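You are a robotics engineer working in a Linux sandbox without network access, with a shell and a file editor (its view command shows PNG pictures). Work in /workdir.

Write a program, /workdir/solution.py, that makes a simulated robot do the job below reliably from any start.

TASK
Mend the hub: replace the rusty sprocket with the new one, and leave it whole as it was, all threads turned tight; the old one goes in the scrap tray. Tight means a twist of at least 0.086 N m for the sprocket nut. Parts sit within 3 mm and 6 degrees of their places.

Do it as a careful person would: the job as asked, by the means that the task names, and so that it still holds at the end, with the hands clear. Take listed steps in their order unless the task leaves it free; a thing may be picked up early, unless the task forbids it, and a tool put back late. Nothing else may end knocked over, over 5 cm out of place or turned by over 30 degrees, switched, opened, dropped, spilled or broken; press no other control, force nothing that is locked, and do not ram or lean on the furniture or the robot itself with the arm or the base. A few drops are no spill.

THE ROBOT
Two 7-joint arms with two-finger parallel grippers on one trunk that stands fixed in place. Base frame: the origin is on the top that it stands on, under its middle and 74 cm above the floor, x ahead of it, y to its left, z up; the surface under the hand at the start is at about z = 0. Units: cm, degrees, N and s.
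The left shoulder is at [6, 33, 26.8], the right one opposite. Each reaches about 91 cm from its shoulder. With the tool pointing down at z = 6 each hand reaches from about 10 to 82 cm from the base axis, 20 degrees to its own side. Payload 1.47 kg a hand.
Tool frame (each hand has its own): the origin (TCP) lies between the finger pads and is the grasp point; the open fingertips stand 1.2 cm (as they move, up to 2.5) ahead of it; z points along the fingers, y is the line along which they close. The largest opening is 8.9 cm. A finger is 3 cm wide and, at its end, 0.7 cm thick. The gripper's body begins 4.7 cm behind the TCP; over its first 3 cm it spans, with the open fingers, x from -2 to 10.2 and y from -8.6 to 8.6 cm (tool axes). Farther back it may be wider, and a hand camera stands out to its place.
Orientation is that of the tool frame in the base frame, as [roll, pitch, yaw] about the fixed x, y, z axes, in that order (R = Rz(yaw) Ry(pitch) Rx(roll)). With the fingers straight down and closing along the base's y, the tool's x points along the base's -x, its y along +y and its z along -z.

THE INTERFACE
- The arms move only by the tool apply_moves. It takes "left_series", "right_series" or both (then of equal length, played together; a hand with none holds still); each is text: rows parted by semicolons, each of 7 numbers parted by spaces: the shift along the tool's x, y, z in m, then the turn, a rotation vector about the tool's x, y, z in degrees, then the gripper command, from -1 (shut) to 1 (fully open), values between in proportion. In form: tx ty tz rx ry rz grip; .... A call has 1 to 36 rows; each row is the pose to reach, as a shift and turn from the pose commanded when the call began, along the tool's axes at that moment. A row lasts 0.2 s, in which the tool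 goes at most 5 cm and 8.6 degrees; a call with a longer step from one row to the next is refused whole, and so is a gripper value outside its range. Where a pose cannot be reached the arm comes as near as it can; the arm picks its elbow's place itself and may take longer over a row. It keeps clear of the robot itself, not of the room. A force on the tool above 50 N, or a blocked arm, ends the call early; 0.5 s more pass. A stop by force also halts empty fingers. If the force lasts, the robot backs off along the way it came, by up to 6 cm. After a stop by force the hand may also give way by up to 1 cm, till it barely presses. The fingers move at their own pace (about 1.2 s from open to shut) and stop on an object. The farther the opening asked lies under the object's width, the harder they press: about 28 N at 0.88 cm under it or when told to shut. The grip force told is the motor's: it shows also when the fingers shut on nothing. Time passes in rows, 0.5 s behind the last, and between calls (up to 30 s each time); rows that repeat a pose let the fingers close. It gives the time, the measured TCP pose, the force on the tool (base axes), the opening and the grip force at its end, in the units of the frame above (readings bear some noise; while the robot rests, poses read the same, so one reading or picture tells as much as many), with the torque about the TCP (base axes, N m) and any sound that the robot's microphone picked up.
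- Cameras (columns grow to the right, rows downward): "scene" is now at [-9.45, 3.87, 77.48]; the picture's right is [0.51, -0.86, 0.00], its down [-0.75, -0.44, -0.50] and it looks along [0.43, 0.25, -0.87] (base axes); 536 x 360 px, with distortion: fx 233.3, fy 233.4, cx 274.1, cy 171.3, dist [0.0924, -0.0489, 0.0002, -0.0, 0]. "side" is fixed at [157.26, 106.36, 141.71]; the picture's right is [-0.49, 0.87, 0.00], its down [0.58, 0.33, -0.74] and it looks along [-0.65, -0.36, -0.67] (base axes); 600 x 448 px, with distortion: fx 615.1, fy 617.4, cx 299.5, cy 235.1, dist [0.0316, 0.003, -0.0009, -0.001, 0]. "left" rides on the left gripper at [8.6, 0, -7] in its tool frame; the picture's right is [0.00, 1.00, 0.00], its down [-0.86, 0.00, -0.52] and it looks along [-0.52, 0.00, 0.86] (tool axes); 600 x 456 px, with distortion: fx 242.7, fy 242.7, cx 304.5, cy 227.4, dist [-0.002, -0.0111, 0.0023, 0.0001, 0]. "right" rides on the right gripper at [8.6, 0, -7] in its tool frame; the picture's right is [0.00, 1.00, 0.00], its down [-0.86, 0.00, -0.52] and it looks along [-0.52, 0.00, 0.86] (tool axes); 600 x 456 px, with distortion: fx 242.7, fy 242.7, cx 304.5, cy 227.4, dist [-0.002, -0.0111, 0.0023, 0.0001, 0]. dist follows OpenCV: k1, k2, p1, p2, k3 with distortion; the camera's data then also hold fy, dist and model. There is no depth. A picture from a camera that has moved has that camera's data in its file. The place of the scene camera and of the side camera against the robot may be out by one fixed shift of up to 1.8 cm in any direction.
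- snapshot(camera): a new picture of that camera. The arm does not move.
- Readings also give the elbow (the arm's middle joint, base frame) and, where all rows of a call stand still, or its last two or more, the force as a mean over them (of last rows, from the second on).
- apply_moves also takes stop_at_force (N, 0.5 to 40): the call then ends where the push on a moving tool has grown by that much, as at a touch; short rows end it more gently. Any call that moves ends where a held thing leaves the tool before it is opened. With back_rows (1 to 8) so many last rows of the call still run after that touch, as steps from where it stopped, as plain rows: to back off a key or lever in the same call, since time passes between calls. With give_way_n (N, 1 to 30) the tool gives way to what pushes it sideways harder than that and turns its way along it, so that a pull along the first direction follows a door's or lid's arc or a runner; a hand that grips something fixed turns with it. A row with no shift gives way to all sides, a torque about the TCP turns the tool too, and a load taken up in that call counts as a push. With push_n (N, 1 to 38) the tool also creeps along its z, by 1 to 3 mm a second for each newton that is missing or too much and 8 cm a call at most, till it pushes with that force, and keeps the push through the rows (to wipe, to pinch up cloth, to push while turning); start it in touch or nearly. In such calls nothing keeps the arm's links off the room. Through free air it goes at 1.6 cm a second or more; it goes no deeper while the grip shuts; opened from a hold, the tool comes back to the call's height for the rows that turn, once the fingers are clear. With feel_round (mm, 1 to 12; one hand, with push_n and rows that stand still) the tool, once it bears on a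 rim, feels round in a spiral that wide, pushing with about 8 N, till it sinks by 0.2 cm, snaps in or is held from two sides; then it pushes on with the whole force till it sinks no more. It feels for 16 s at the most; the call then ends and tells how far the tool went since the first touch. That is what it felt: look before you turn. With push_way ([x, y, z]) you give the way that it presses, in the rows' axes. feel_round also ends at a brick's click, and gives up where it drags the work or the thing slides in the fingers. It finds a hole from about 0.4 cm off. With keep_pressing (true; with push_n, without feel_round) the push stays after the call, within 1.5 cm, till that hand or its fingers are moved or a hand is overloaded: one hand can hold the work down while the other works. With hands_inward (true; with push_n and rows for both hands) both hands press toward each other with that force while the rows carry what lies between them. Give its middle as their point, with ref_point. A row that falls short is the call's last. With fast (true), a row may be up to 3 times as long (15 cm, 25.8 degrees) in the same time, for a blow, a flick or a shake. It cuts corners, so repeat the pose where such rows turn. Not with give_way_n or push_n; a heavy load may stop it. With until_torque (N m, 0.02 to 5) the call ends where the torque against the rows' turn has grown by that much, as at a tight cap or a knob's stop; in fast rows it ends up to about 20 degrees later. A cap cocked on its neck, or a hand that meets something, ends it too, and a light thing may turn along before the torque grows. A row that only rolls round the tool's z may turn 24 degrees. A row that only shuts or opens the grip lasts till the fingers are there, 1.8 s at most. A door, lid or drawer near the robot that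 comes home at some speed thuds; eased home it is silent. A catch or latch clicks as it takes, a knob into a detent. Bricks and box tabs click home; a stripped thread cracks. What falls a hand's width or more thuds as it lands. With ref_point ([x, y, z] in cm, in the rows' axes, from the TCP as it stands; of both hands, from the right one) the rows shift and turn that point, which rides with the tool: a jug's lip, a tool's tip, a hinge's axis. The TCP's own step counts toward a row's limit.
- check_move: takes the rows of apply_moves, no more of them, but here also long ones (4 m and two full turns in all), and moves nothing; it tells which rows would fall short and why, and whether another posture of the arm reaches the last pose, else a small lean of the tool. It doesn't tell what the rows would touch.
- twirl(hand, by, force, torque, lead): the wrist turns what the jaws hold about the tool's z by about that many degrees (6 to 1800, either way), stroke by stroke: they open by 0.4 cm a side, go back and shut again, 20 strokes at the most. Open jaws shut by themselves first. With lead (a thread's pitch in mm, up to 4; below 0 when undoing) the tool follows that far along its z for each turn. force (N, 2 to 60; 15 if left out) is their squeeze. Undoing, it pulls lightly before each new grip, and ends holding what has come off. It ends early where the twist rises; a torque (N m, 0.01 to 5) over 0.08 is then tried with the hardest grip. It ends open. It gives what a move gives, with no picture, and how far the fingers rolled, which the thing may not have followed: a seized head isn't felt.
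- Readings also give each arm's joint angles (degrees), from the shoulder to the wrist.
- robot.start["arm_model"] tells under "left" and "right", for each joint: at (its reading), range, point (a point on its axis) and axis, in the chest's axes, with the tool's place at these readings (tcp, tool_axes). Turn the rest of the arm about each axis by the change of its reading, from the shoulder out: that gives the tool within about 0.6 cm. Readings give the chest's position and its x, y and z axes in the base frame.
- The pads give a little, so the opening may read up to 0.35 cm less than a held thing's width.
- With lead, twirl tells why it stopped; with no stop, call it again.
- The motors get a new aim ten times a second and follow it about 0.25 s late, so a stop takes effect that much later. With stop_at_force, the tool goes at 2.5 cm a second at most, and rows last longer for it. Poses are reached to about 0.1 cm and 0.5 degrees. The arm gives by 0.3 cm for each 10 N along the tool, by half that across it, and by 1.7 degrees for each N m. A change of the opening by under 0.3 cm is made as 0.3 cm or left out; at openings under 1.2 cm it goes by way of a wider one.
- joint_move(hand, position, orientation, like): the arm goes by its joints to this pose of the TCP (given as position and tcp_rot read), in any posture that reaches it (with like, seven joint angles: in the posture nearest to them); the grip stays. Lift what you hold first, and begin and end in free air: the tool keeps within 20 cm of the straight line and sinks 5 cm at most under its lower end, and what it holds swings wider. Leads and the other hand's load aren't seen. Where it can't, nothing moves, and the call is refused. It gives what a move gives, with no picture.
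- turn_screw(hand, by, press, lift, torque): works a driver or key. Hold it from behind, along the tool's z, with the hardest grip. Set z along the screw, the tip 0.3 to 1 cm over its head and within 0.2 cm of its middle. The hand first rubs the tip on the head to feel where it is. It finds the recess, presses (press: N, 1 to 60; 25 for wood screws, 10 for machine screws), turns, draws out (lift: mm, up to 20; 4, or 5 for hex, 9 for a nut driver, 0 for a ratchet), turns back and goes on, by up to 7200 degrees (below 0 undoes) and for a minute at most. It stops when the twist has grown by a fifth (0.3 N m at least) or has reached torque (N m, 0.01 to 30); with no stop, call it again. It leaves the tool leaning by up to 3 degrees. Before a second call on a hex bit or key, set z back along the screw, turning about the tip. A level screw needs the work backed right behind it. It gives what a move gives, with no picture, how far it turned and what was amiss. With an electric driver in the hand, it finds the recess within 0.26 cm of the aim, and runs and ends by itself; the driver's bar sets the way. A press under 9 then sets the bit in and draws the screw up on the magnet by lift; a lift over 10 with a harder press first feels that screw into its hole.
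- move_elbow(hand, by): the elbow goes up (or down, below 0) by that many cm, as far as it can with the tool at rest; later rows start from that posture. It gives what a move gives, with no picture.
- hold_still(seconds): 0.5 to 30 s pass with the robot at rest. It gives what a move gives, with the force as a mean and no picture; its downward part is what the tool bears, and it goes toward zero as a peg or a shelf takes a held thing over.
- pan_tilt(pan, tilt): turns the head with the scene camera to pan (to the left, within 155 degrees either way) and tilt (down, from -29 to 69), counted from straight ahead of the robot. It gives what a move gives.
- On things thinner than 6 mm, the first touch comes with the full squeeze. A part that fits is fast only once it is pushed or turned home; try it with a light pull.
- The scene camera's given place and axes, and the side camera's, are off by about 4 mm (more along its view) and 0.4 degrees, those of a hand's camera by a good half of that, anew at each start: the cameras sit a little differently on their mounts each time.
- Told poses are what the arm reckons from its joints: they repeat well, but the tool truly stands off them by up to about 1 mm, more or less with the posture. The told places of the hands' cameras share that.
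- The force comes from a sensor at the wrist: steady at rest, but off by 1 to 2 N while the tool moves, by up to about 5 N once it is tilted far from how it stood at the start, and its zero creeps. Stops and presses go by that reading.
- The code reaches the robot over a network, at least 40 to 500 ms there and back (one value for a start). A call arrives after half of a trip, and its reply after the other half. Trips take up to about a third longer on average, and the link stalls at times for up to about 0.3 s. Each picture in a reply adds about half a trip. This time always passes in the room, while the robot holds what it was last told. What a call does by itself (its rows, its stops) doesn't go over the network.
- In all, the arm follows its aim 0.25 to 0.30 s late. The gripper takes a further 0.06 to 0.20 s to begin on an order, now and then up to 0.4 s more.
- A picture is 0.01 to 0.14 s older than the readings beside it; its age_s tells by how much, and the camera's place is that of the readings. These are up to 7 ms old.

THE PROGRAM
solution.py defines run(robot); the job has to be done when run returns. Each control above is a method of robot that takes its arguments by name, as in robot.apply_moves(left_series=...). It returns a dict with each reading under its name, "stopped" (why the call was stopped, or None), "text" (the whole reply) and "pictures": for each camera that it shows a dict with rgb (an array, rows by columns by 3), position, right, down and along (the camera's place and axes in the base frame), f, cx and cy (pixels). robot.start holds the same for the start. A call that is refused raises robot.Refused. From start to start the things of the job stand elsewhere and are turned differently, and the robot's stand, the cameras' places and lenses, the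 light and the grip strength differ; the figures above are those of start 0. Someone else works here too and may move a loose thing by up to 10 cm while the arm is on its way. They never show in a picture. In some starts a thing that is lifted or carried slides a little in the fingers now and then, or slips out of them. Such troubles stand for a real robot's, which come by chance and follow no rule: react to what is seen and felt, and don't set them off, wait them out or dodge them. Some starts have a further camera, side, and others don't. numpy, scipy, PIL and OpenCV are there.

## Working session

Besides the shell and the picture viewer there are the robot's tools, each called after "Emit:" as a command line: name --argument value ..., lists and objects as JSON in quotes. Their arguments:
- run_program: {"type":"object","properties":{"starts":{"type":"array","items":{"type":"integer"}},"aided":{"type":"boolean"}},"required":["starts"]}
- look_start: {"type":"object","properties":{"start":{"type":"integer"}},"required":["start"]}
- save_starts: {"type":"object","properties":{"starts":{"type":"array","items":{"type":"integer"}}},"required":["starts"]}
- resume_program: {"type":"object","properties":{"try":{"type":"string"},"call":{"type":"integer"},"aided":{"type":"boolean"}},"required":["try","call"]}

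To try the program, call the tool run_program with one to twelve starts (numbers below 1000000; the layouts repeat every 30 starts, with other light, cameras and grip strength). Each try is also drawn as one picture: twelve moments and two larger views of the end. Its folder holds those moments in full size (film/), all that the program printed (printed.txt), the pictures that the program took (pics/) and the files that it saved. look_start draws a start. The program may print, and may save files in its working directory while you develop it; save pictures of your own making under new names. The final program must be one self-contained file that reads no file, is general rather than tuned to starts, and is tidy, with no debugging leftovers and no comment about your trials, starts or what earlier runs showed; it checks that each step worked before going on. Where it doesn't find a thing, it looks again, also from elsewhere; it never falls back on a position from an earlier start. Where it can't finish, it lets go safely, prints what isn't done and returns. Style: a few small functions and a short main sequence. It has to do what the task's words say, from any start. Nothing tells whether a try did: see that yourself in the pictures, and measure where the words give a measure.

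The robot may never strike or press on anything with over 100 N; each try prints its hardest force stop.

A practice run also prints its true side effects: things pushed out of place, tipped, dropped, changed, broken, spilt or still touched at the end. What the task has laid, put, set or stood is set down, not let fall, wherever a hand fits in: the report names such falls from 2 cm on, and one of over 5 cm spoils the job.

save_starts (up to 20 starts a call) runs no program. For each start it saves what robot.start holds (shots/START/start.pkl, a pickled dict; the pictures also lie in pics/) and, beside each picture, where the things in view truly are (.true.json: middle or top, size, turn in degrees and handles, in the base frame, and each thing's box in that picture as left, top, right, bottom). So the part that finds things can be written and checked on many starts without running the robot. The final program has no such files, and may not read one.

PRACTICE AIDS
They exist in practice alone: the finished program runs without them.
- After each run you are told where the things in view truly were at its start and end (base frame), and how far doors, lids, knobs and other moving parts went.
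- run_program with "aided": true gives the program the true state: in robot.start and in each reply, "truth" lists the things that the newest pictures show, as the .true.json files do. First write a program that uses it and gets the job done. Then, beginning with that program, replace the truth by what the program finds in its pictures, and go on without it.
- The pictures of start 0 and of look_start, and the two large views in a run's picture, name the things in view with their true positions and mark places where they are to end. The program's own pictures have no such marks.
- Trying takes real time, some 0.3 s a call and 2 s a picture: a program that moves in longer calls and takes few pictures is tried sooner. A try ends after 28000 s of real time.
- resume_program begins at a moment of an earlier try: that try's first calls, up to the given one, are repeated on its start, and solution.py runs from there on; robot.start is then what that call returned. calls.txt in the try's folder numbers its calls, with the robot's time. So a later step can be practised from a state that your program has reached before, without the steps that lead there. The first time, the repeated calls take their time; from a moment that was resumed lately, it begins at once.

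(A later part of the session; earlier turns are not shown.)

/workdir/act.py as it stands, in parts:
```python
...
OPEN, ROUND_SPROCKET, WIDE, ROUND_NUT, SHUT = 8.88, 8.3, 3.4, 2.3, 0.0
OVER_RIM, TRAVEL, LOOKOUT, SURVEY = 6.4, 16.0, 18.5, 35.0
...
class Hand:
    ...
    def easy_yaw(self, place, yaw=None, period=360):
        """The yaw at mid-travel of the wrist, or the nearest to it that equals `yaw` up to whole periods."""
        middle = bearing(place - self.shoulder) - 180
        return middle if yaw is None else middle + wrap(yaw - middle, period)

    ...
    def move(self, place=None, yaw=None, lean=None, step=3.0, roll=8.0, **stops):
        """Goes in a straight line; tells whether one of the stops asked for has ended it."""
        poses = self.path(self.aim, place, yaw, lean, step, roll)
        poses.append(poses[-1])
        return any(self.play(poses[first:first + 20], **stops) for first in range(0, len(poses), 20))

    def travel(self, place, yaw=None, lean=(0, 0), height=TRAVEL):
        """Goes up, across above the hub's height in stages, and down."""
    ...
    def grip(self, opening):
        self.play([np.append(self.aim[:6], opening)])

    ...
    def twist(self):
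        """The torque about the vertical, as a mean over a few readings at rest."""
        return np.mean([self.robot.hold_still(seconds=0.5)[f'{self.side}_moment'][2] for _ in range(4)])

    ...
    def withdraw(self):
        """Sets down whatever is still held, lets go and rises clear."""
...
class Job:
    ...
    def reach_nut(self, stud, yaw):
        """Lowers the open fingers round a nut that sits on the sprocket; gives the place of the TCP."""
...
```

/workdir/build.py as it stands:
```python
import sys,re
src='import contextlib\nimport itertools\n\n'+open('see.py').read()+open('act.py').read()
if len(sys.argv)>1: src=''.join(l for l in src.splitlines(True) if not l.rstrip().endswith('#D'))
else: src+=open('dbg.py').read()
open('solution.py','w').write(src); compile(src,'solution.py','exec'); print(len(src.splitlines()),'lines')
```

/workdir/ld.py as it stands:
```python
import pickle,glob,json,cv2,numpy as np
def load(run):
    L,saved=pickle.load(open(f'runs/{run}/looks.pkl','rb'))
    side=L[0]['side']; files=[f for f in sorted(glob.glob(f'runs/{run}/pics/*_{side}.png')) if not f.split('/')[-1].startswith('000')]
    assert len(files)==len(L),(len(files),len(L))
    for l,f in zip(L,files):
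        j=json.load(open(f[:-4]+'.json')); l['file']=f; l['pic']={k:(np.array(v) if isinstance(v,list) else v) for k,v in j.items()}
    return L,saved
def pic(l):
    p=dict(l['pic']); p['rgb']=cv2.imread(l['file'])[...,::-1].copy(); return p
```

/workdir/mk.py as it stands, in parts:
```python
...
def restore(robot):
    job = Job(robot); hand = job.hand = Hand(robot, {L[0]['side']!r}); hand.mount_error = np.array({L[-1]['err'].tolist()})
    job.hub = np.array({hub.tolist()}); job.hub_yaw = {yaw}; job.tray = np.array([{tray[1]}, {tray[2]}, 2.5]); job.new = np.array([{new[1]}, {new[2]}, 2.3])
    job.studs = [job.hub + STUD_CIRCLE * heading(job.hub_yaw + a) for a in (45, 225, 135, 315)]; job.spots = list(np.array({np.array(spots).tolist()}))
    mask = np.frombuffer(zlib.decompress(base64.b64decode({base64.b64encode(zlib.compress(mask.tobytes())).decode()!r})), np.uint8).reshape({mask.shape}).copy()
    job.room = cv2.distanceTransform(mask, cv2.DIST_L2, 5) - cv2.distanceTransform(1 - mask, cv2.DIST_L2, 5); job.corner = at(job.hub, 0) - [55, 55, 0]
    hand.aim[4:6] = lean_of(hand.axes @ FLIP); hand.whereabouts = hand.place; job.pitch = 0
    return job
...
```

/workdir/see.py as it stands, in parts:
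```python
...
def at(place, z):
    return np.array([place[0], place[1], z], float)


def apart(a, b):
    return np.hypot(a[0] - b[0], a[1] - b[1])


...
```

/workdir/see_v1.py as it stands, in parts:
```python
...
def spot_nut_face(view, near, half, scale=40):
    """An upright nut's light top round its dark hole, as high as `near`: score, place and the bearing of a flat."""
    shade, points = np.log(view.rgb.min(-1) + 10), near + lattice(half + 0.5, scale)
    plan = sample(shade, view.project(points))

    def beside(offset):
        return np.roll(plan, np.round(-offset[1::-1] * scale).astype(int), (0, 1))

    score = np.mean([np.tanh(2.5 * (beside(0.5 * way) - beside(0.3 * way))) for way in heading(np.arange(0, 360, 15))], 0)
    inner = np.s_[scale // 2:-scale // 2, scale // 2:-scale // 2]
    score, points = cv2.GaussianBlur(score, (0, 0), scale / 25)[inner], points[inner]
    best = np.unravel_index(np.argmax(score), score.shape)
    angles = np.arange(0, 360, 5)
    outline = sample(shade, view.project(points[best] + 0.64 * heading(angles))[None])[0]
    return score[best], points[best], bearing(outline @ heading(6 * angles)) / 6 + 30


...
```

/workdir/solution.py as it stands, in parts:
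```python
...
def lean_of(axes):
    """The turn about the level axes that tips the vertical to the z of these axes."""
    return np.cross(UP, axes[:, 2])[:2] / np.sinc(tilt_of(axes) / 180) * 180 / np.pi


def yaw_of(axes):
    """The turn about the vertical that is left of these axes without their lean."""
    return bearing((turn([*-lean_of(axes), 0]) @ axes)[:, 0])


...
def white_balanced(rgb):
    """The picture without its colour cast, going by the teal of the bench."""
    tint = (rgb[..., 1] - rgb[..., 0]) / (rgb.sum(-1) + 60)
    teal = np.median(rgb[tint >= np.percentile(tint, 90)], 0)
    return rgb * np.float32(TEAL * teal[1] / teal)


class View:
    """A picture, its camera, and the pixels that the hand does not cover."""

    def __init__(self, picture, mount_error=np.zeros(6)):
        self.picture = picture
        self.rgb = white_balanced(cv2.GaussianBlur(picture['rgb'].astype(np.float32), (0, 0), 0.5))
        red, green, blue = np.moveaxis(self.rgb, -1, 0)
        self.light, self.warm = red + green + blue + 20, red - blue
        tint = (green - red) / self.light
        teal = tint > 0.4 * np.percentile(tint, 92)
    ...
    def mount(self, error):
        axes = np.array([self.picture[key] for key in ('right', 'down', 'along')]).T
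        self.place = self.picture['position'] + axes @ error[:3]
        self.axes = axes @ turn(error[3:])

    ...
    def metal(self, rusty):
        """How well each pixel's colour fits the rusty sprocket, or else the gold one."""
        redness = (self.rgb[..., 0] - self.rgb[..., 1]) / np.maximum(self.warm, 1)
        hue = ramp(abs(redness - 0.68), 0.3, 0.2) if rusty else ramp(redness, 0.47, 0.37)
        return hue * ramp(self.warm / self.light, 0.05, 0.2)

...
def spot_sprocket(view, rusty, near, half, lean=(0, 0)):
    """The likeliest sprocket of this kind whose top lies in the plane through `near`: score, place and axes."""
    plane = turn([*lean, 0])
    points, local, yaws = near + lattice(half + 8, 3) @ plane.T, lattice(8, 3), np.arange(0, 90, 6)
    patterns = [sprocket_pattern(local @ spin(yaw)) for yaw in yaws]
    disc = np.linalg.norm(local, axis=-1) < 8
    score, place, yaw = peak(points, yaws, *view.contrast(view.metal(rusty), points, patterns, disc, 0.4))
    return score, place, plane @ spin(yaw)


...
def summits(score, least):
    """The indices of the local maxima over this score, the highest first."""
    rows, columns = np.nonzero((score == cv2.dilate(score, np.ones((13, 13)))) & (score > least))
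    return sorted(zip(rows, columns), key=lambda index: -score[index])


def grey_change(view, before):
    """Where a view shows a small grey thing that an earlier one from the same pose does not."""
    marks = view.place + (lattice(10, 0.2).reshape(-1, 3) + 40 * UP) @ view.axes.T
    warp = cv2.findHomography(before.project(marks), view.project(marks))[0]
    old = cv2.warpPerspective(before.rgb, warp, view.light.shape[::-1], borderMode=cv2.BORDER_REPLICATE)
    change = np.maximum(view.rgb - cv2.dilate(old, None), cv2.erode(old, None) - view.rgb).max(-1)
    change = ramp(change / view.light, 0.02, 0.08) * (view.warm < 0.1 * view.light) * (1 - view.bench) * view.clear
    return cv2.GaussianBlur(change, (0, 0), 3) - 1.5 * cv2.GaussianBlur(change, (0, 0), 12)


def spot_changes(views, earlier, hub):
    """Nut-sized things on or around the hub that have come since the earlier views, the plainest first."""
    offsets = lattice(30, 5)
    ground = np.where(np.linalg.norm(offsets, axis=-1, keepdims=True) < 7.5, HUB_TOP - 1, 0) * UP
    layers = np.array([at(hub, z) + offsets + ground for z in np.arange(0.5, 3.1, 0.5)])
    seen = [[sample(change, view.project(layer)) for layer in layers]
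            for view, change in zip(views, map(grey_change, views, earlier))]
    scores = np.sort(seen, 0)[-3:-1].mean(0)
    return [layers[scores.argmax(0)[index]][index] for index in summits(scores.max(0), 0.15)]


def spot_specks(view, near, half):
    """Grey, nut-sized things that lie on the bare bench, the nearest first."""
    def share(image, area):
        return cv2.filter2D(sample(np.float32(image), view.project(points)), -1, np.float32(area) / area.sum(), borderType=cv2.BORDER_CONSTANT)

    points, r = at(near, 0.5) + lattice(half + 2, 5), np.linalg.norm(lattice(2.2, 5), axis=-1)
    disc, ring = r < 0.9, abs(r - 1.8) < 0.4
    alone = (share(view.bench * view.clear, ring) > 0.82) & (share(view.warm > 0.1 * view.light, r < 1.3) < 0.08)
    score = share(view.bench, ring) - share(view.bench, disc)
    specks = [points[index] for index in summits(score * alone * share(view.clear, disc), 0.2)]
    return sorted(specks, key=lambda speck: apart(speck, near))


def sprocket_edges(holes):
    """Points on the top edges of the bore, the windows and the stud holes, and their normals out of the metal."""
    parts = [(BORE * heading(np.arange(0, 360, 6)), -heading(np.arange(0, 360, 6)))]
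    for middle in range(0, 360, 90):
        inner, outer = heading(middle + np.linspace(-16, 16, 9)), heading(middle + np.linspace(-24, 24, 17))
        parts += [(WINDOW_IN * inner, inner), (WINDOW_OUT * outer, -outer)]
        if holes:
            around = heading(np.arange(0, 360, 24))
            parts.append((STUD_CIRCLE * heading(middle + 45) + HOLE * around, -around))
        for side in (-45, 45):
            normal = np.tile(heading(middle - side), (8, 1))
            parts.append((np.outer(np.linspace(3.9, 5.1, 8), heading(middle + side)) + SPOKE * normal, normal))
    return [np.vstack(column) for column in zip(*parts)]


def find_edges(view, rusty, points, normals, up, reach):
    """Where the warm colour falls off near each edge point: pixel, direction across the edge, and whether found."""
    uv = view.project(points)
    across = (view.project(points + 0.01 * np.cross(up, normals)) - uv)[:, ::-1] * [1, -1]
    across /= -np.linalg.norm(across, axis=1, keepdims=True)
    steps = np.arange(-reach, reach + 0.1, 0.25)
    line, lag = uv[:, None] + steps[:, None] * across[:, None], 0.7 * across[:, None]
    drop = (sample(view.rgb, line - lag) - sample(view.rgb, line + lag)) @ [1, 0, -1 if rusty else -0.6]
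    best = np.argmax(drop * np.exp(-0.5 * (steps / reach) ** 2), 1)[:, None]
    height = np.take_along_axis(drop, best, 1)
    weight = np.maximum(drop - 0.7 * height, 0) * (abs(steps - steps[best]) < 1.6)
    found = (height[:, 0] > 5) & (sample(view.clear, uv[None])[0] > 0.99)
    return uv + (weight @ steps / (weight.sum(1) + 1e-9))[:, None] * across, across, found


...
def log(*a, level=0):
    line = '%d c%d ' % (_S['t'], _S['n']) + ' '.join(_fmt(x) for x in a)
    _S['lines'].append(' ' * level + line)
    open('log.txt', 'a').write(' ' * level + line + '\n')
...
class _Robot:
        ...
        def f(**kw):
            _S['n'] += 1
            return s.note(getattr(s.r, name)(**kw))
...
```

Emit:
resume_program --try "025_start108" --call 580

```text
start 108: the program ran to its end; ended at 1542 s after 268 calls; force stops 0; side effects: none; picture: runs/037_start108/film.png
truly, at the start (base frame, cm): new sprocket middle [37.6, -52.2, 2.0], turned -70.0 degrees; sprocket nut middle [35.3, -32.8, 10.0], turned -45.0 degrees; sprocket nut middle [30.8, -28.3, 10.0], turned -45.0 degrees; sprocket nut middle [26.3, -32.8, 10.0], turned -45.0 degrees; sprocket nut middle [30.8, -37.3, 10.0], turned -45.0 degrees; rusty sprocket middle [30.8, -32.8, 9.2], turned -45.0 degrees; scrap top [23.7, -8.7, 0.4], turned -69.0 degrees; sprocket rest middle [37.6, -52.2, 0.8], turned -70.0 degrees; leaflet middle [63.5, -4.9, 13.3], turned -43.0 degrees; scrap tray middle [23.7, -8.7, 1.8], turned -69.0 degrees
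truly, at the end (base frame, cm): new sprocket middle [30.9, -32.8, 9.2], turned 45.0 degrees; sprocket nut middle [35.3, -32.8, 10.0], turned -155.0 degrees; sprocket nut middle [30.8, -28.3, 10.0], turned -126.0 degrees; sprocket nut middle [26.3, -32.8, 10.0], turned -153.0 degrees; sprocket nut middle [30.8, -37.3, 10.0], turned -147.0 degrees; rusty sprocket middle [23.4, -8.8, 0.8], turned -45.0 degrees; scrap top [23.7, -8.7, 0.4], turned -69.0 degrees; sprocket rest middle [37.6, -52.2, 0.8], turned -70.0 degrees; scrap tray middle [23.7, -8.7, 1.8], turned -69.0 degrees
1.2 [-0.11 -0.03 -0.01 -0.   -0.   -0.01 -0.01 -0.01 -0.  ]
1.2 [-0.1  -0.05 -0.01 -0.02 -0.01 -0.01  0.01  0.01  0.01]
1.37 [-0.1  -0.1  -0.08 -0.08 -0.07 -0.08 -0.07 -0.07 -0.07]
1.37 [-0.09 -0.09 -0.07 -0.06 -0.05 -0.05 -0.06 -0.07 -0.06]
t 1541 real 491
```

Emit:
resume_program --try "025_start108" --call 28

```text
start 108: the program ran to its end; ended at 365 s after 268 calls; force stops 0; side effects: none; picture: runs/038_start108/film.png
truly, at the start (base frame, cm): new sprocket middle [37.6, -52.2, 2.0], turned -70.0 degrees; sprocket nut middle [35.3, -32.8, 10.0], turned -45.0 degrees; sprocket nut middle [30.8, -28.3, 10.0], turned -45.0 degrees; sprocket nut middle [26.3, -32.8, 10.0], turned -45.0 degrees; sprocket nut middle [30.8, -37.3, 10.0], turned -45.0 degrees; rusty sprocket middle [30.8, -32.8, 9.2], turned -45.0 degrees; scrap top [23.7, -8.7, 0.4], turned -69.0 degrees; sprocket rest middle [37.6, -52.2, 0.8], turned -70.0 degrees; leaflet middle [63.5, -4.9, 13.3], turned -43.0 degrees; scrap tray middle [23.7, -8.7, 1.8], turned -69.0 degrees
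truly, at the end (base frame, cm): new sprocket middle [37.6, -52.2, 2.0], turned -70.0 degrees; sprocket nut middle [35.3, -32.8, 10.0], turned -31.0 degrees; sprocket nut middle [30.8, -28.3, 10.0], turned -37.0 degrees; sprocket nut middle [26.3, -32.8, 10.0], turned -32.0 degrees; sprocket nut middle [30.8, -37.3, 10.0], turned -27.0 degrees; rusty sprocket middle [30.8, -32.8, 9.2], turned -45.0 degrees; scrap top [23.7, -8.7, 0.4], turned -69.0 degrees; sprocket rest middle [37.6, -52.2, 0.8], turned -70.0 degrees; scrap tray middle [23.7, -8.7, 1.8], turned -69.0 degrees
1.2 [ 0.09  0.03 -0.02 -0.03 -0.02 -0.01 -0.   -0.01  0.  ]
1.2 [-0.01  0.    0.01 -0.02 -0.01  0.01 -0.   -0.01  0.  ]
1.2 [-0.01 -0.01 -0.02 -0.01 -0.01 -0.01 -0.01  0.01 -0.  ]
1.2 [-0.01 -0.01  0.   -0.    0.01 -0.02 -0.01 -0.    0.01]
t 364 real 458
```

```bash
cd /workdir && cat > ex20.py <<'E'
def _run(robot):
    job = restore(robot); hand = job.hand
    def true(stud):
        r = robot.snapshot(camera=hand.side)
        return [t['yaw'] for t in r['truth'] if 'nut' in t['name'] and apart(t['centre'], stud) < 1][0]
    for stud, way in zip(job.studs, (1, 1, 1, -1)):
        hand.travel(at(stud, TRAVEL)); y0 = true(stud)
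        place = job.reach_nut(stud, hand.easy_yaw(stud, y0 + 0, 60))
        zero = hand.twist(); hand.grip(SHUT); out = ['gap %.2f y0 %.0f:' % (hand.gap, y0)]
        for _ in range(10):
            out.append('%.2f/%.0f' % (hand.twist() - zero, true(stud) - y0)); hand.move(yaw=hand.aim[3] + way * 1.0)
        print(' '.join(out), hand.gap); hand.grip(ROUND_NUT)
    hand.withdraw()
E
python mk.py 025_start108 ex20.py
```

```text
(no output)
```

Emit:
resume_program --try "025_start108" --call 580 --aided true

```text
start 108: the program ran to its end; ended at 1515 s after 299 calls; force stops 0; side effects: none; picture: runs/039_start108/film.png
truly, at the start (base frame, cm): new sprocket middle [37.6, -52.2, 2.0], turned -70.0 degrees; sprocket nut middle [35.3, -32.8, 10.0], turned -45.0 degrees; sprocket nut middle [30.8, -28.3, 10.0], turned -45.0 degrees; sprocket nut middle [26.3, -32.8, 10.0], turned -45.0 degrees; sprocket nut middle [30.8, -37.3, 10.0], turned -45.0 degrees; rusty sprocket middle [30.8, -32.8, 9.2], turned -45.0 degrees; scrap top [23.7, -8.7, 0.4], turned -69.0 degrees; sprocket rest middle [37.6, -52.2, 0.8], turned -70.0 degrees; leaflet middle [63.5, -4.9, 13.3], turned -43.0 degrees; scrap tray middle [23.7, -8.7, 1.8], turned -69.0 degrees
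truly, at the end (base frame, cm): new sprocket middle [30.9, -32.8, 9.2], turned 45.0 degrees; sprocket nut middle [35.3, -32.8, 10.0], turned -156.0 degrees; sprocket nut middle [30.8, -28.3, 10.0], turned -144.0 degrees; sprocket nut middle [26.3, -32.8, 10.0], turned -155.0 degrees; sprocket nut middle [30.8, -37.3, 10.0], turned -164.0 degrees; rusty sprocket middle [23.4, -8.8, 0.8], turned -45.0 degrees; scrap top [23.7, -8.7, 0.4], turned -69.0 degrees; sprocket rest middle [37.6, -52.2, 0.8], turned -70.0 degrees; scrap tray middle [23.7, -8.7, 1.8], turned -69.0 degrees
gap 1.40 y0 -145: 0.00/0 -0.01/0 -0.00/0 0.00/0 0.01/0 0.03/0 0.02/0 0.02/0 0.03/0 0.02/0 1.37
gap 1.40 y0 -165: 0.02/0 0.01/0 0.02/0 0.02/0 0.03/0 0.03/0 0.05/0 0.04/0 0.04/0 0.04/0 1.37
gap 1.40 y0 -155: -0.00/0 -0.01/0 0.00/0 0.00/0 0.00/0 0.01/0 0.02/0 0.01/0 0.01/0 0.01/0 1.37
gap 1.40 y0 -157: -0.00/0 0.01/1 0.00/1 -0.00/1 0.00/1 0.00/1 -0.01/1 -0.04/1 -0.04/1 -0.04/1 1.37
t 1515 real 659
```

Emit:
resume_program --try "025_start108" --call 28 --aided true

```text
start 108: the program ran to its end; ended at 336 s after 297 calls; force stops 0; side effects: none; picture: runs/040_start108/film.png
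truly, at the start (base frame, cm): new sprocket middle [37.6, -52.2, 2.0], turned -70.0 degrees; sprocket nut middle [35.3, -32.8, 10.0], turned -45.0 degrees; sprocket nut middle [30.8, -28.3, 10.0], turned -45.0 degrees; sprocket nut middle [26.3, -32.8, 10.0], turned -45.0 degrees; sprocket nut middle [30.8, -37.3, 10.0], turned -45.0 degrees; rusty sprocket middle [30.8, -32.8, 9.2], turned -45.0 degrees; scrap top [23.7, -8.7, 0.4], turned -69.0 degrees; sprocket rest middle [37.6, -52.2, 0.8], turned -70.0 degrees; leaflet middle [63.5, -4.9, 13.3], turned -43.0 degrees; scrap tray middle [23.7, -8.7, 1.8], turned -69.0 degrees
truly, at the end (base frame, cm): new sprocket middle [37.6, -52.2, 2.0], turned -70.0 degrees; sprocket nut middle [35.3, -32.8, 10.0], turned -44.0 degrees; sprocket nut middle [30.8, -28.3, 10.0], turned -45.0 degrees; sprocket nut middle [26.3, -32.8, 10.0], turned -45.0 degrees; sprocket nut middle [30.8, -37.3, 10.0], turned -45.0 degrees; rusty sprocket middle [30.8, -32.8, 9.2], turned -45.0 degrees; scrap top [23.7, -8.7, 0.4], turned -69.0 degrees; sprocket rest middle [37.6, -52.2, 0.8], turned -70.0 degrees; scrap tray middle [23.7, -8.7, 1.8], turned -69.0 degrees
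gap 1.40 y0 -45: -0.01/0 -0.01/0 -0.01/0 0.01/0 -0.01/0 -0.00/0 0.01/0 0.03/0 0.02/0 0.02/0 1.37
gap 1.40 y0 -45: 0.01/0 -0.00/0 0.01/0 0.01/0 -0.01/0 0.01/0 0.01/0 0.02/0 0.02/0 0.02/0 1.37
gap 1.40 y0 -45: 0.00/0 -0.00/0 -0.00/0 0.01/0 0.01/0 0.01/0 0.02/0 0.03/0 0.04/0 0.03/0 1.37
gap 1.40 y0 -45: 0.01/0 0.00/0 0.01/0 -0.02/0 -0.00/0 -0.02/0 -0.02/0 -0.03/0 -0.03/0 -0.04/1 1.37
t 335 real 689
```

```bash
cd /workdir && sed -i 's/y0 + 0, 60/y0 + 30, 60/; s/range(10)/range(9)/' ex20.py && python mk.py 025_start108 ex20.py
```

```text
(no output)
```

Emit:
resume_program --try "025_start108" --call 580 --aided true

```text
start 108: the program ran to its end; ended at 1491 s after 274 calls; force stops 0; side effects: none; picture: runs/041_start108/film.png
truly, at the start (base frame, cm): new sprocket middle [37.6, -52.2, 2.0], turned -70.0 degrees; sprocket nut middle [35.3, -32.8, 10.0], turned -45.0 degrees; sprocket nut middle [30.8, -28.3, 10.0], turned -45.0 degrees; sprocket nut middle [26.3, -32.8, 10.0], turned -45.0 degrees; sprocket nut middle [30.8, -37.3, 10.0], turned -45.0 degrees; rusty sprocket middle [30.8, -32.8, 9.2], turned -45.0 degrees; scrap top [23.7, -8.7, 0.4], turned -69.0 degrees; sprocket rest middle [37.6, -52.2, 0.8], turned -70.0 degrees; leaflet middle [63.5, -4.9, 13.3], turned -43.0 degrees; scrap tray middle [23.7, -8.7, 1.8], turned -69.0 degrees
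truly, at the end (base frame, cm): new sprocket middle [30.9, -32.8, 9.2], turned 45.0 degrees; sprocket nut middle [35.3, -32.8, 10.0], turned -157.0 degrees; sprocket nut middle [30.8, -28.3, 10.0], turned -137.0 degrees; sprocket nut middle [26.3, -32.8, 10.0], turned -148.0 degrees; sprocket nut middle [30.8, -37.3, 10.0], turned -157.0 degrees; rusty sprocket middle [23.4, -8.8, 0.8], turned -45.0 degrees; scrap top [23.7, -8.7, 0.4], turned -69.0 degrees; sprocket rest middle [37.6, -52.2, 0.8], turned -70.0 degrees; scrap tray middle [23.7, -8.7, 1.8], turned -69.0 degrees
gap 1.20 y0 -145: 0.01/0 -0.02/0 -0.05/1 -0.08/1 -0.07/2 -0.06/3 -0.06/5 -0.03/6 0.00/7 1.2
gap 1.20 y0 -165: 0.01/0 -0.04/0 -0.07/1 -0.08/1 -0.08/2 -0.07/3 -0.06/4 -0.05/6 -0.01/7 1.2
gap 1.20 y0 -155: -0.00/0 -0.03/0 -0.07/0 -0.10/0 -0.10/1 -0.11/2 -0.10/3 -0.07/5 -0.06/6 1.2
gap 1.20 y0 -157: 0.03/0 0.06/0 0.09/0 0.11/0 0.12/0 0.13/0 0.10/0 0.10/0 0.10/0 1.29
t 1490 real 637
```

Emit:
resume_program --try "025_start108" --call 28 --aided true

```text
start 108: the program ran to its end; ended at 313 s after 273 calls; force stops 0; side effects: none; picture: runs/042_start108/film.png
truly, at the start (base frame, cm): new sprocket middle [37.6, -52.2, 2.0], turned -70.0 degrees; sprocket nut middle [35.3, -32.8, 10.0], turned -45.0 degrees; sprocket nut middle [30.8, -28.3, 10.0], turned -45.0 degrees; sprocket nut middle [26.3, -32.8, 10.0], turned -45.0 degrees; sprocket nut middle [30.8, -37.3, 10.0], turned -45.0 degrees; rusty sprocket middle [30.8, -32.8, 9.2], turned -45.0 degrees; scrap top [23.7, -8.7, 0.4], turned -69.0 degrees; sprocket rest middle [37.6, -52.2, 0.8], turned -70.0 degrees; leaflet middle [63.5, -4.9, 13.3], turned -43.0 degrees; scrap tray middle [23.7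, -8.7, 1.8], turned -69.0 degrees
truly, at the end (base frame, cm): new sprocket middle [37.6, -52.2, 2.0], turned -70.0 degrees; sprocket nut middle [35.3, -32.8, 10.0], turned -50.0 degrees; sprocket nut middle [30.8, -28.3, 10.0], turned -37.0 degrees; sprocket nut middle [26.3, -32.8, 10.0], turned -37.0 degrees; sprocket nut middle [30.8, -37.3, 10.0], turned -37.0 degrees; rusty sprocket middle [30.8, -32.8, 9.2], turned -45.0 degrees; scrap top [23.7, -8.7, 0.4], turned -69.0 degrees; sprocket rest middle [37.6, -52.2, 0.8], turned -70.0 degrees; scrap tray middle [23.7, -8.7, 1.8], turned -69.0 degrees
gap 1.20 y0 -45: -0.00/0 -0.01/0 -0.01/1 -0.02/2 -0.00/3 0.00/4 0.00/6 0.00/6 0.00/7 1.2
gap 1.20 y0 -45: 0.01/0 -0.04/0 -0.03/1 -0.02/2 -0.02/4 -0.02/5 -0.01/6 -0.02/6 -0.01/7 1.2
gap 1.20 y0 -45: 0.01/0 -0.04/0 -0.04/1 -0.03/2 -0.03/4 -0.02/4 -0.02/5 0.00/7 0.01/7 1.2
gap 1.20 y0 -45: -0.00/0 0.04/0 0.04/-1 0.06/-1 0.07/-2 0.07/-3 0.10/-3 0.09/-4 0.11/-5 1.23
t 312 real 471
```

```bash
cd /workdir && cat > p_see.py <<'E'
"""Replaces the rusty sprocket on the hub with the new one.

The hand on the hub's side does all the work, guided by its own camera and by touch. It undoes the four nuts and
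stands them on the bench, lays the rusty sprocket in the scrap tray, sets the new one on the studs, and runs the nuts
down and tightens them. Whatever slips from the fingers or has been moved is looked for and taken up again.

Lengths are in cm, angles in degrees, forces in N and torques in N m.
"""
import contextlib
import itertools

import cv2
import numpy as np
from scipy.optimize import least_squares
from scipy.spatial.transform import Rotation

# The parts: a sprocket's thickness and radii, heights over the bench, the nuts and their thread.
PLATE, BORE, WINDOW_IN, WINDOW_OUT, SPOKE, STUD_CIRCLE, HOLE = 0.7, 2.93, 3.66, 5.99, 1.28, 4.5, 0.45
HUB_TOP, STUD_TOP, THREAD_START, REST_TOP, TRAY_FLOOR, TRAY_HALF = 9.5, 10.7, 10.3, 2.3, 0.4, 10.5
NUT_HEIGHT, FLATS, LEAD, TIGHT = 1.0, 1.27, 0.125, 0.086
TEAL = np.array([0.73, 1.0, 0.98])

# The hand: its openings, and heights of the TCP over the bench, a held sprocket's top and a held nut's foot.
OPEN, ROUND_SPROCKET, WIDE, ROUND_NUT, SHUT = 8.88, 8.3, 3.4, 2.3, 0.0
OVER_RIM, TRAVEL, LOOKOUT, SURVEY = 6.4, 16.0, 18.5, 35.0
OVER_SPROCKET, OVER_NUT = 1.1, 2.8
STROKE, STEEPEST, TIPPING = 240, 39, (-15, 48)  # a turn of a nut, the most lean, the pitches that tip a nut over
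WRIST, FOLDED = 26.0, 21.6  # from the TCP back to the wrist, and the least reach from the shoulder to there
STIFFNESS = 70.0  # N for each cm that the tool is pushed aside

# Outlines of the fingers, of the upright hand and of the leaning hand, in the tool frame.
FINGERS = np.array([(x, y, 0) for x in (-1.5, -0.5, 0.5, 1.5) for y in (-1.5, 1.5, -2.2, 2.2)])
BODY = np.array([(10.5, 3, 0), (10.5, -3, 0), (5, 7, 0), (5, -7, 0), (-2.5, 7, 0), (-2.5, -7, 0), (-3, 0, 0)])
LEANING = np.vstack([BODY, (-10, 6, 0), (-10, -6, 0), (-18, 0, 0)])

UP, FLIP = np.array([0.0, 0.0, 1.0]), np.diag([-1.0, 1.0, -1.0])


# Geometry

def turn(vector):
    return Rotation.from_rotvec(vector, degrees=True).as_matrix()


def spin(yaw):
    return turn(yaw * UP)


def heading(angle):
    radians = np.radians(angle)
    return np.stack([np.cos(radians), np.sin(radians), 0 * radians], -1)


def bearing(vector):
    return np.degrees(np.arctan2(vector[1], vector[0]))


def wrap(angle, period=360):
    return (angle + period / 2) % period - period / 2


def at(place, z):
    return np.array([place[0], place[1], z], float)


def apart(a, b):
    return np.hypot(a[0] - b[0], a[1] - b[1])


def tilt_of(axes):
    return np.degrees(np.arccos(min(1.0, abs(axes[2, 2]))))


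def lean_of(axes):
    """The turn about the level axes that tips the vertical to the z of these axes."""
    return np.degrees(np.cross(UP, axes[:, 2])[:2] / np.sinc(tilt_of(axes) / 180))


def yaw_of(axes):
    """The turn about the vertical that is left of these axes without their lean."""
    return bearing((turn([*-lean_of(axes), 0]) @ axes)[:, 0])


def lattice(half, scale):
    """A level square of points round the origin, `scale` of them to the cm."""
    steps = np.arange(-round(half * scale), round(half * scale) + 1) / scale
    return np.stack([*np.meshgrid(steps, steps), np.zeros((len(steps),) * 2)], -1)


# Seeing

def ramp(value, low, high):
    return np.clip((value - low) / (high - low), 0, 1)


def sample(image, uv):
    uv = np.clip(uv, -9, 2000).astype(np.float32)
    return cv2.remap(image, uv[..., 0], uv[..., 1], cv2.INTER_LINEAR)


def total(image, kernel):
    return cv2.filter2D(image, -1, np.float32(kernel), borderType=cv2.BORDER_CONSTANT)


def best_of(results):
    return max(results, key=lambda result: result[0])


def summits(score, least):
    """The indices of the local maxima over this score, the highest first."""
    rows, columns = np.nonzero((score == cv2.dilate(score, np.ones((13, 13)))) & (score > least))
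    return sorted(zip(rows, columns), key=lambda index: -score[index])


def white_balanced(rgb):
    """The picture without its colour cast, going by the teal of the bench."""
    tint = (rgb[..., 1] - rgb[..., 0]) / (rgb.sum(-1) + 60)
    teal = np.median(rgb[tint >= np.percentile(tint, 90)], 0)
    return rgb * np.float32(TEAL * teal[1] / teal)


class View:
    """A picture, its camera, and the pixels that the hand does not cover."""

    def __init__(self, picture, mount_error=np.zeros(6)):
        self.picture = picture
        self.rgb = white_balanced(cv2.GaussianBlur(picture['rgb'].astype(np.float32), (0, 0), 0.5))
        red, green, blue = np.moveaxis(self.rgb, -1, 0)
        self.light = red + green + blue + 20
        self.warmth, tint = (red - blue) / self.light, (green - red) / self.light
        self.redness = (red - green) / np.maximum(red - blue, 1)
        teal = tint > 0.4 * np.percentile(tint, 92)
        self.bench = ramp(tint / np.median(tint[teal]), 0.35, 0.65)
        self.dark = ramp(self.light / np.median(self.light[teal]), 1.1, 0.9) * ramp(self.warmth, 0.17, 0.12)
        self.shade = np.log(self.rgb.min(-1) + 10)
        self.clear = np.ones_like(red)
        self.mount(mount_error)

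    def mount(self, error):
        """Puts the camera where it is said to be, but for this shift and turn."""
        axes = np.array([self.picture[key] for key in ('right', 'down', 'along')]).T
        self.place = self.picture['position'] + axes @ error[:3]
        self.axes = axes @ turn(error[3:])

    def project(self, points):
        lens = self.picture
        k1, k2, p1, p2, k3 = lens['dist']
        local = (points - self.place) @ self.axes
        x, y = np.moveaxis(local[..., :2] / np.maximum(local[..., 2:], 1e-3), -1, 0)
        r2 = np.minimum(x * x + y * y, 2.5)
        gain = 1 + r2 * (k1 + r2 * (k2 + r2 * k3))
        return np.stack([lens['cx'] + lens['f'] * (x * gain + 2 * p1 * x * y + p2 * (r2 + 2 * x * x)),
                         lens['cy'] + lens['fy'] * (y * gain + 2 * p2 * x * y + p1 * (r2 + 2 * y * y))], -1)

    def cover(self, points):
        cv2.fillConvexPoly(self.clear, cv2.convexHull(self.project(points).astype(np.int32)), 0)

    def cover_gripper(self, place, axes, gap):
        tip = np.sqrt(5.5 ** 2 - (gap / 2 - 0.9) ** 2) - 3.3
        finger = [(gap / 2 - 0.1, tip), (gap / 2 + 0.9, tip)]
        knuckle = [(gap / 2 - 0.1, tip - 4), (gap / 2 + 1.8, tip - 4)]
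        root = [(1 + gap / 4, -4.7), (5.5 + 0.35 * gap, -4.7)]
        for side, part in itertools.product((-1, 1), (finger + knuckle, knuckle + root)):
            self.cover(place + np.array([(x, side * y, z) for y, z in part for x in (-1.6, 1.6)]) @ axes.T)
        self.cover(place + np.array([(x, y, -4.5) for x in (-1.5, 6) for y in (-9, 9)]) @ axes.T)

    def metal(self, rusty):
        """How well each pixel's colour fits the rusty sprocket, or else the gold one."""
        hue = ramp(abs(self.redness - 0.68), 0.3, 0.2) if rusty else ramp(self.redness, 0.47, 0.37)
        return hue * ramp(self.warmth, 0.05, 0.2)

    def match(self, image, points, patterns, support, least_seen):
        """Where on a lattice the image is most like one of the patterns, given by yaw: score, place and yaw."""
        def mean(kernel):
            count = total(seen, kernel)
            return np.where(count > least_seen * kernel.sum(), total(values, kernel) / (count + 1e-3), np.nan)

        uv = self.project(points)
        seen = np.float32(sample(self.clear, uv) > 0.99)
        values = sample(image, uv) * seen
        scores = np.nan_to_num([mean(shape * support) - mean((1 - shape) * support) for shape in patterns.values()])
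        best = np.unravel_index(scores.argmax(), scores.shape)
        return scores[best], points[best[1:]], list(patterns)[best[0]]


def sprocket_pattern(points):
    r = np.linalg.norm(points, axis=-1)
    from_spoke = abs(abs(points[..., 0]) - abs(points[..., 1])) / np.sqrt(2)
    window = np.minimum(np.minimum(r - WINDOW_IN, WINDOW_OUT - r), from_spoke - SPOKE)
    return ramp(np.minimum(np.minimum(r - BORE, 7.2 - r), -window), -0.15, 0.15)


def spot_sprocket(view, rusty, near, half, lean=(0, 0)):
    """The likeliest sprocket of this kind whose top lies in the plane through `near`: score, place and axes."""
    plane, local = turn([*lean, 0]), lattice(8, 3)
    points, disc = near + lattice(half + 8, 3) @ plane.T, np.linalg.norm(local, axis=-1) < 8
    patterns = {yaw: sprocket_pattern(local @ spin(yaw)) for yaw in range(0, 90, 6)}
    score, place, yaw = view.match(view.metal(rusty), points, patterns, disc, 0.4)
    return score, place, plane @ spin(yaw)


def spot_tray(view, near, half, least_seen=0.7):
    """The likeliest dark square of the tray's size with bench around it: score and place."""
    points, local = at(near, 2.5) + lattice(half + 14, 2), lattice(17, 2)
    squares = {yaw: ramp(abs(local @ spin(yaw)).max(-1), TRAY_HALF + 0.5, TRAY_HALF) for yaw in range(0, 90, 5)}
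    image = (view.dark * (1 - view.bench) - view.bench) / 2
    return view.match(image, points, squares, np.linalg.norm(local, axis=-1) < 16, least_seen)[:2]


def spot_nut_face(view, near, half):
    """An upright nut's light top round its dark hole, as high as `near`: score, place and the bearing of a flat."""
    def beside(offset):
        return np.roll(plan, np.round(-40 * offset[1::-1]).astype(int), (0, 1))

    points, angles = near + lattice(half + 0.5, 40), np.arange(0, 360, 5)
    plan = sample(view.shade, view.project(points))
    score = np.mean([np.tanh(2.5 * (beside(0.5 * way) - beside(0.3 * way))) for way in heading(angles[::3])], 0)
    score = cv2.GaussianBlur(score, (0, 0), 1.6) * np.pad(np.ones(np.subtract(score.shape, 40)), 20)
    best = np.unravel_index(score.argmax(), score.shape)
    outline = sample(view.shade, view.project(points[best] + 0.64 * heading(angles))[None])[0]
    return score[best], points[best], bearing(outline @ heading(6 * angles)) / 6 + 30


def spot_specks(view, near, half):
    """Grey, nut-sized things that lie on the bare bench, the nearest first."""
    def share(image, area):
        return total(sample(np.float32(image), view.project(points)), area / area.sum())

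    points, r = at(near, 0.5) + lattice(half + 2, 5), np.linalg.norm(lattice(2.2, 5), axis=-1)
    disc, ring = r < 0.9, abs(r - 1.8) < 0.4
    alone = (share(view.bench * view.clear, ring) > 0.82) & (share(view.warmth > 0.1, r < 1.3) < 0.08)
    score = share(view.bench, ring) - share(view.bench, disc)
    specks = [points[index] for index in summits(score * alone * share(view.clear, disc), 0.2)]
    return sorted(specks, key=lambda speck: apart(speck, near))


def grey_change(view, before):
    """Where a view shows a small grey thing that an earlier one from the same pose does not."""
    marks = view.place + (lattice(10, 0.2).reshape(-1, 3) + 40 * UP) @ view.axes.T
    warp = cv2.findHomography(before.project(marks), view.project(marks))[0]
    old = cv2.warpPerspective(before.rgb, warp, view.light.shape[::-1], borderMode=cv2.BORDER_REPLICATE)
    change = np.maximum(view.rgb - cv2.dilate(old, None), cv2.erode(old, None) - view.rgb).max(-1)
    change = ramp(change / view.light, 0.02, 0.08) * (view.warmth < 0.1) * (1 - view.bench) * view.clear
    return cv2.GaussianBlur(change, (0, 0), 3) - 1.5 * cv2.GaussianBlur(change, (0, 0), 12)


def spot_changes(views, earlier, hub):
    """Nut-sized things on or around the hub that have come since the earlier views, the plainest first."""
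    offsets = lattice(30, 5)
    ground = np.where(np.linalg.norm(offsets, axis=-1, keepdims=True) < 7.5, HUB_TOP - 1, 0) * UP
    layers = np.array([at(hub, z) + offsets + ground for z in np.arange(0.5, 3.1, 0.5)])
    seen = [[sample(change, view.project(layer)) for layer in layers]
            for view, change in zip(views, map(grey_change, views, earlier))]
    scores = np.sort(seen, 0)[-3:-1].mean(0)
    return [layers[scores.argmax(0)[index]][index] for index in summits(scores.max(0), 0.15)]


def sprocket_edges(holes):
    """Points on the top edges of the bore, the windows and the stud holes, and their normals out of the metal."""
    parts = [(BORE * heading(np.arange(0, 360, 6)), -heading(np.arange(0, 360, 6)))]
    for middle in range(0, 360, 90):
        inner, outer = heading(middle + np.linspace(-16, 16, 9)), heading(middle + np.linspace(-24, 24, 17))
        parts += [(WINDOW_IN * inner, inner), (WINDOW_OUT * outer, -outer)]
        if holes:
            around = heading(np.arange(0, 360, 24))
            parts.append((STUD_CIRCLE * heading(middle + 45) + HOLE * around, -around))
        for side in (-45, 45):
            normal = np.tile(heading(middle - side), (8, 1))
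            parts.append((np.outer(np.linspace(3.9, 5.1, 8), heading(middle + side)) + SPOKE * normal, normal))
    return [np.vstack(column) for column in zip(*parts)]


def find_edges(view, rusty, points, tangents, reach):
    """Where the warm colour falls off near each edge point: pixel, direction across the edge, and whether found."""
    uv = view.project(points)
    across = (view.project(points + 0.01 * tangents) - uv)[:, ::-1] * [1, -1]
    across /= -np.linalg.norm(across, axis=1, keepdims=True)
    steps = np.arange(-reach, reach + 0.1, 0.25)
    line, lag = uv[:, None] + steps[:, None] * across[:, None], 0.7 * across[:, None]
    drop = (sample(view.rgb, line - lag) - sample(view.rgb, line + lag)) @ [1, 0, -1 if rusty else -0.6]
    best = np.argmax(drop * np.exp(-0.5 * (steps / reach) ** 2), 1)[:, None]
    height = np.take_along_axis(drop, best, 1)
    weight = np.maximum(drop - 0.7 * height, 0) * (abs(steps - steps[best]) < 1.6)
    found = (height[:, 0] > 5) & (sample(view.clear, uv[None])[0] > 0.99)
    return uv + (weight @ steps / (weight.sum(1) + 1e-9))[:, None] * across, across, found


def fit_sprocket(views, rusty, place, axes, calibrate=False):
    """Fits a sprocket's top to the views: share of its edges matched, place, axes and the camera's mount error.

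    The unknowns are the sprocket's shift and turn, a bias of the edges and, in calibrating, the mount error.
    """
    def pose(x):
        if calibrate:
            for view in views:
                view.mount(x[7:])
        return place + x[:3], turn(x[3:6]) @ axes

    def misses(x):
        centre, frame = pose(x)
        return np.hstack([((view.project(centre + points @ frame.T) - uv) * across).sum(1)[found] - x[6]
                          for view, (uv, across, found) in zip(views, edges)])

    def cost(x, scale):
        miss = misses(x) / scale
        return np.hstack([scale * np.sign(miss) * np.sqrt(np.log1p(miss ** 2)), x / spread])

    points, normals = sprocket_edges(holes=not calibrate)
    spread = np.array([1, 1, 0.02, 0.1, 0.1, 8, 0.5, *[0.4] * 3, *[0.5] * 3] if calibrate else [1, 1, 1, 8, 8, 8, 0.5])
    x, tangents = np.zeros(len(spread)), np.cross(UP, normals)
    for reach in (8, 8, 6, 4, 3, 2.5, 2.5):
        centre, frame = pose(x)
        edges = [find_edges(view, rusty, centre + points @ frame.T, tangents @ frame.T, reach) for view in views]
        x = least_squares(cost, x, x_scale=np.minimum(spread, 1), args=(reach / 6,), ftol=1e-4, max_nfev=15).x
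    centre, frame = pose(x)
    in_sight = sum(sample(view.clear, view.project(centre + points @ frame.T)[None]).sum() for view in views)
    return np.sum(abs(misses(x)) < 0.8) / max(in_sight, len(views) * len(points) / 2), centre, frame, x[7:]
E
cp solution.py old_build.py; python build.py >/dev/null; cp solution.py old_build.py
cat > t25.py <<'E'
from ld import *
import old_build as A, p_see as B
L,_=load('036_start116'); worst=0
def V(M,l):
    v=M.View(pic(l),l['err']); v.cover_gripper(l['tcp'],l['R'],l['gap']); return v
def flat(r): return np.hstack([np.ravel(x) for x in r]) if len(r) else np.zeros(0)
hub=np.array([30.8,32.8,9.5])
def cmp(name,f):
    a,b=flat(f(A)),flat(f(B)); n=min(len(a),len(b)); print(name,len(a),len(b),'%.1e'%(abs(a[:n]-b[:n]).max() if n else 0),end='; ')
cmp('spr',lambda M:M.spot_sprocket(V(M,L[0]),False,M.at(hub,2.3),45)); cmp('tray',lambda M:M.spot_tray(V(M,L[0]),hub,45))
cmp('cal',lambda M:M.fit_sprocket([V(M,l) for l in L[4:10]],True,hub,M.spin(45),True))
for l in L:
    if 'take_standing_nut' in l['who']: cmp('face',lambda M:M.spot_nut_face(V(M,l),M.at(l['tcp'],1),1.5))
    if 'sightings' in l['who']: cmp('speck',lambda M:M.spot_specks(V(M,l),l['tcp'],12))
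    if 'line_up_sprocket' in l['who']: cmp('fit',lambda M:M.fit_sprocket([V(M,l)],False,l['tcp']+l['R'][:,2]*1.1,l['R']@M.FLIP))
cmp('chg',lambda M:M.spot_changes([V(M,l) for l in L if 'look_round' in l['who']][8:12],[V(M,l) for l in L[:4]],hub))
E
python t25.py
```

```text
spr 13 13 0.0e+00; tray 5 4 0.0e+00; cal 19 19 8.2e-04; fit 13 13 0.0e+00; fit 13 13 0.0e+00; speck 12 12 0.0e+00; face 5 5 0.0e+00; face 5 5 0.0e+00; speck 6 6 0.0e+00; face 5 5 0.0e+00; speck 6 6 0.0e+00; face 5 5 0.0e+00; speck 3 3 0.0e+00; face 5 5 0.0e+00; chg 51 51 0.0e+00; 
```

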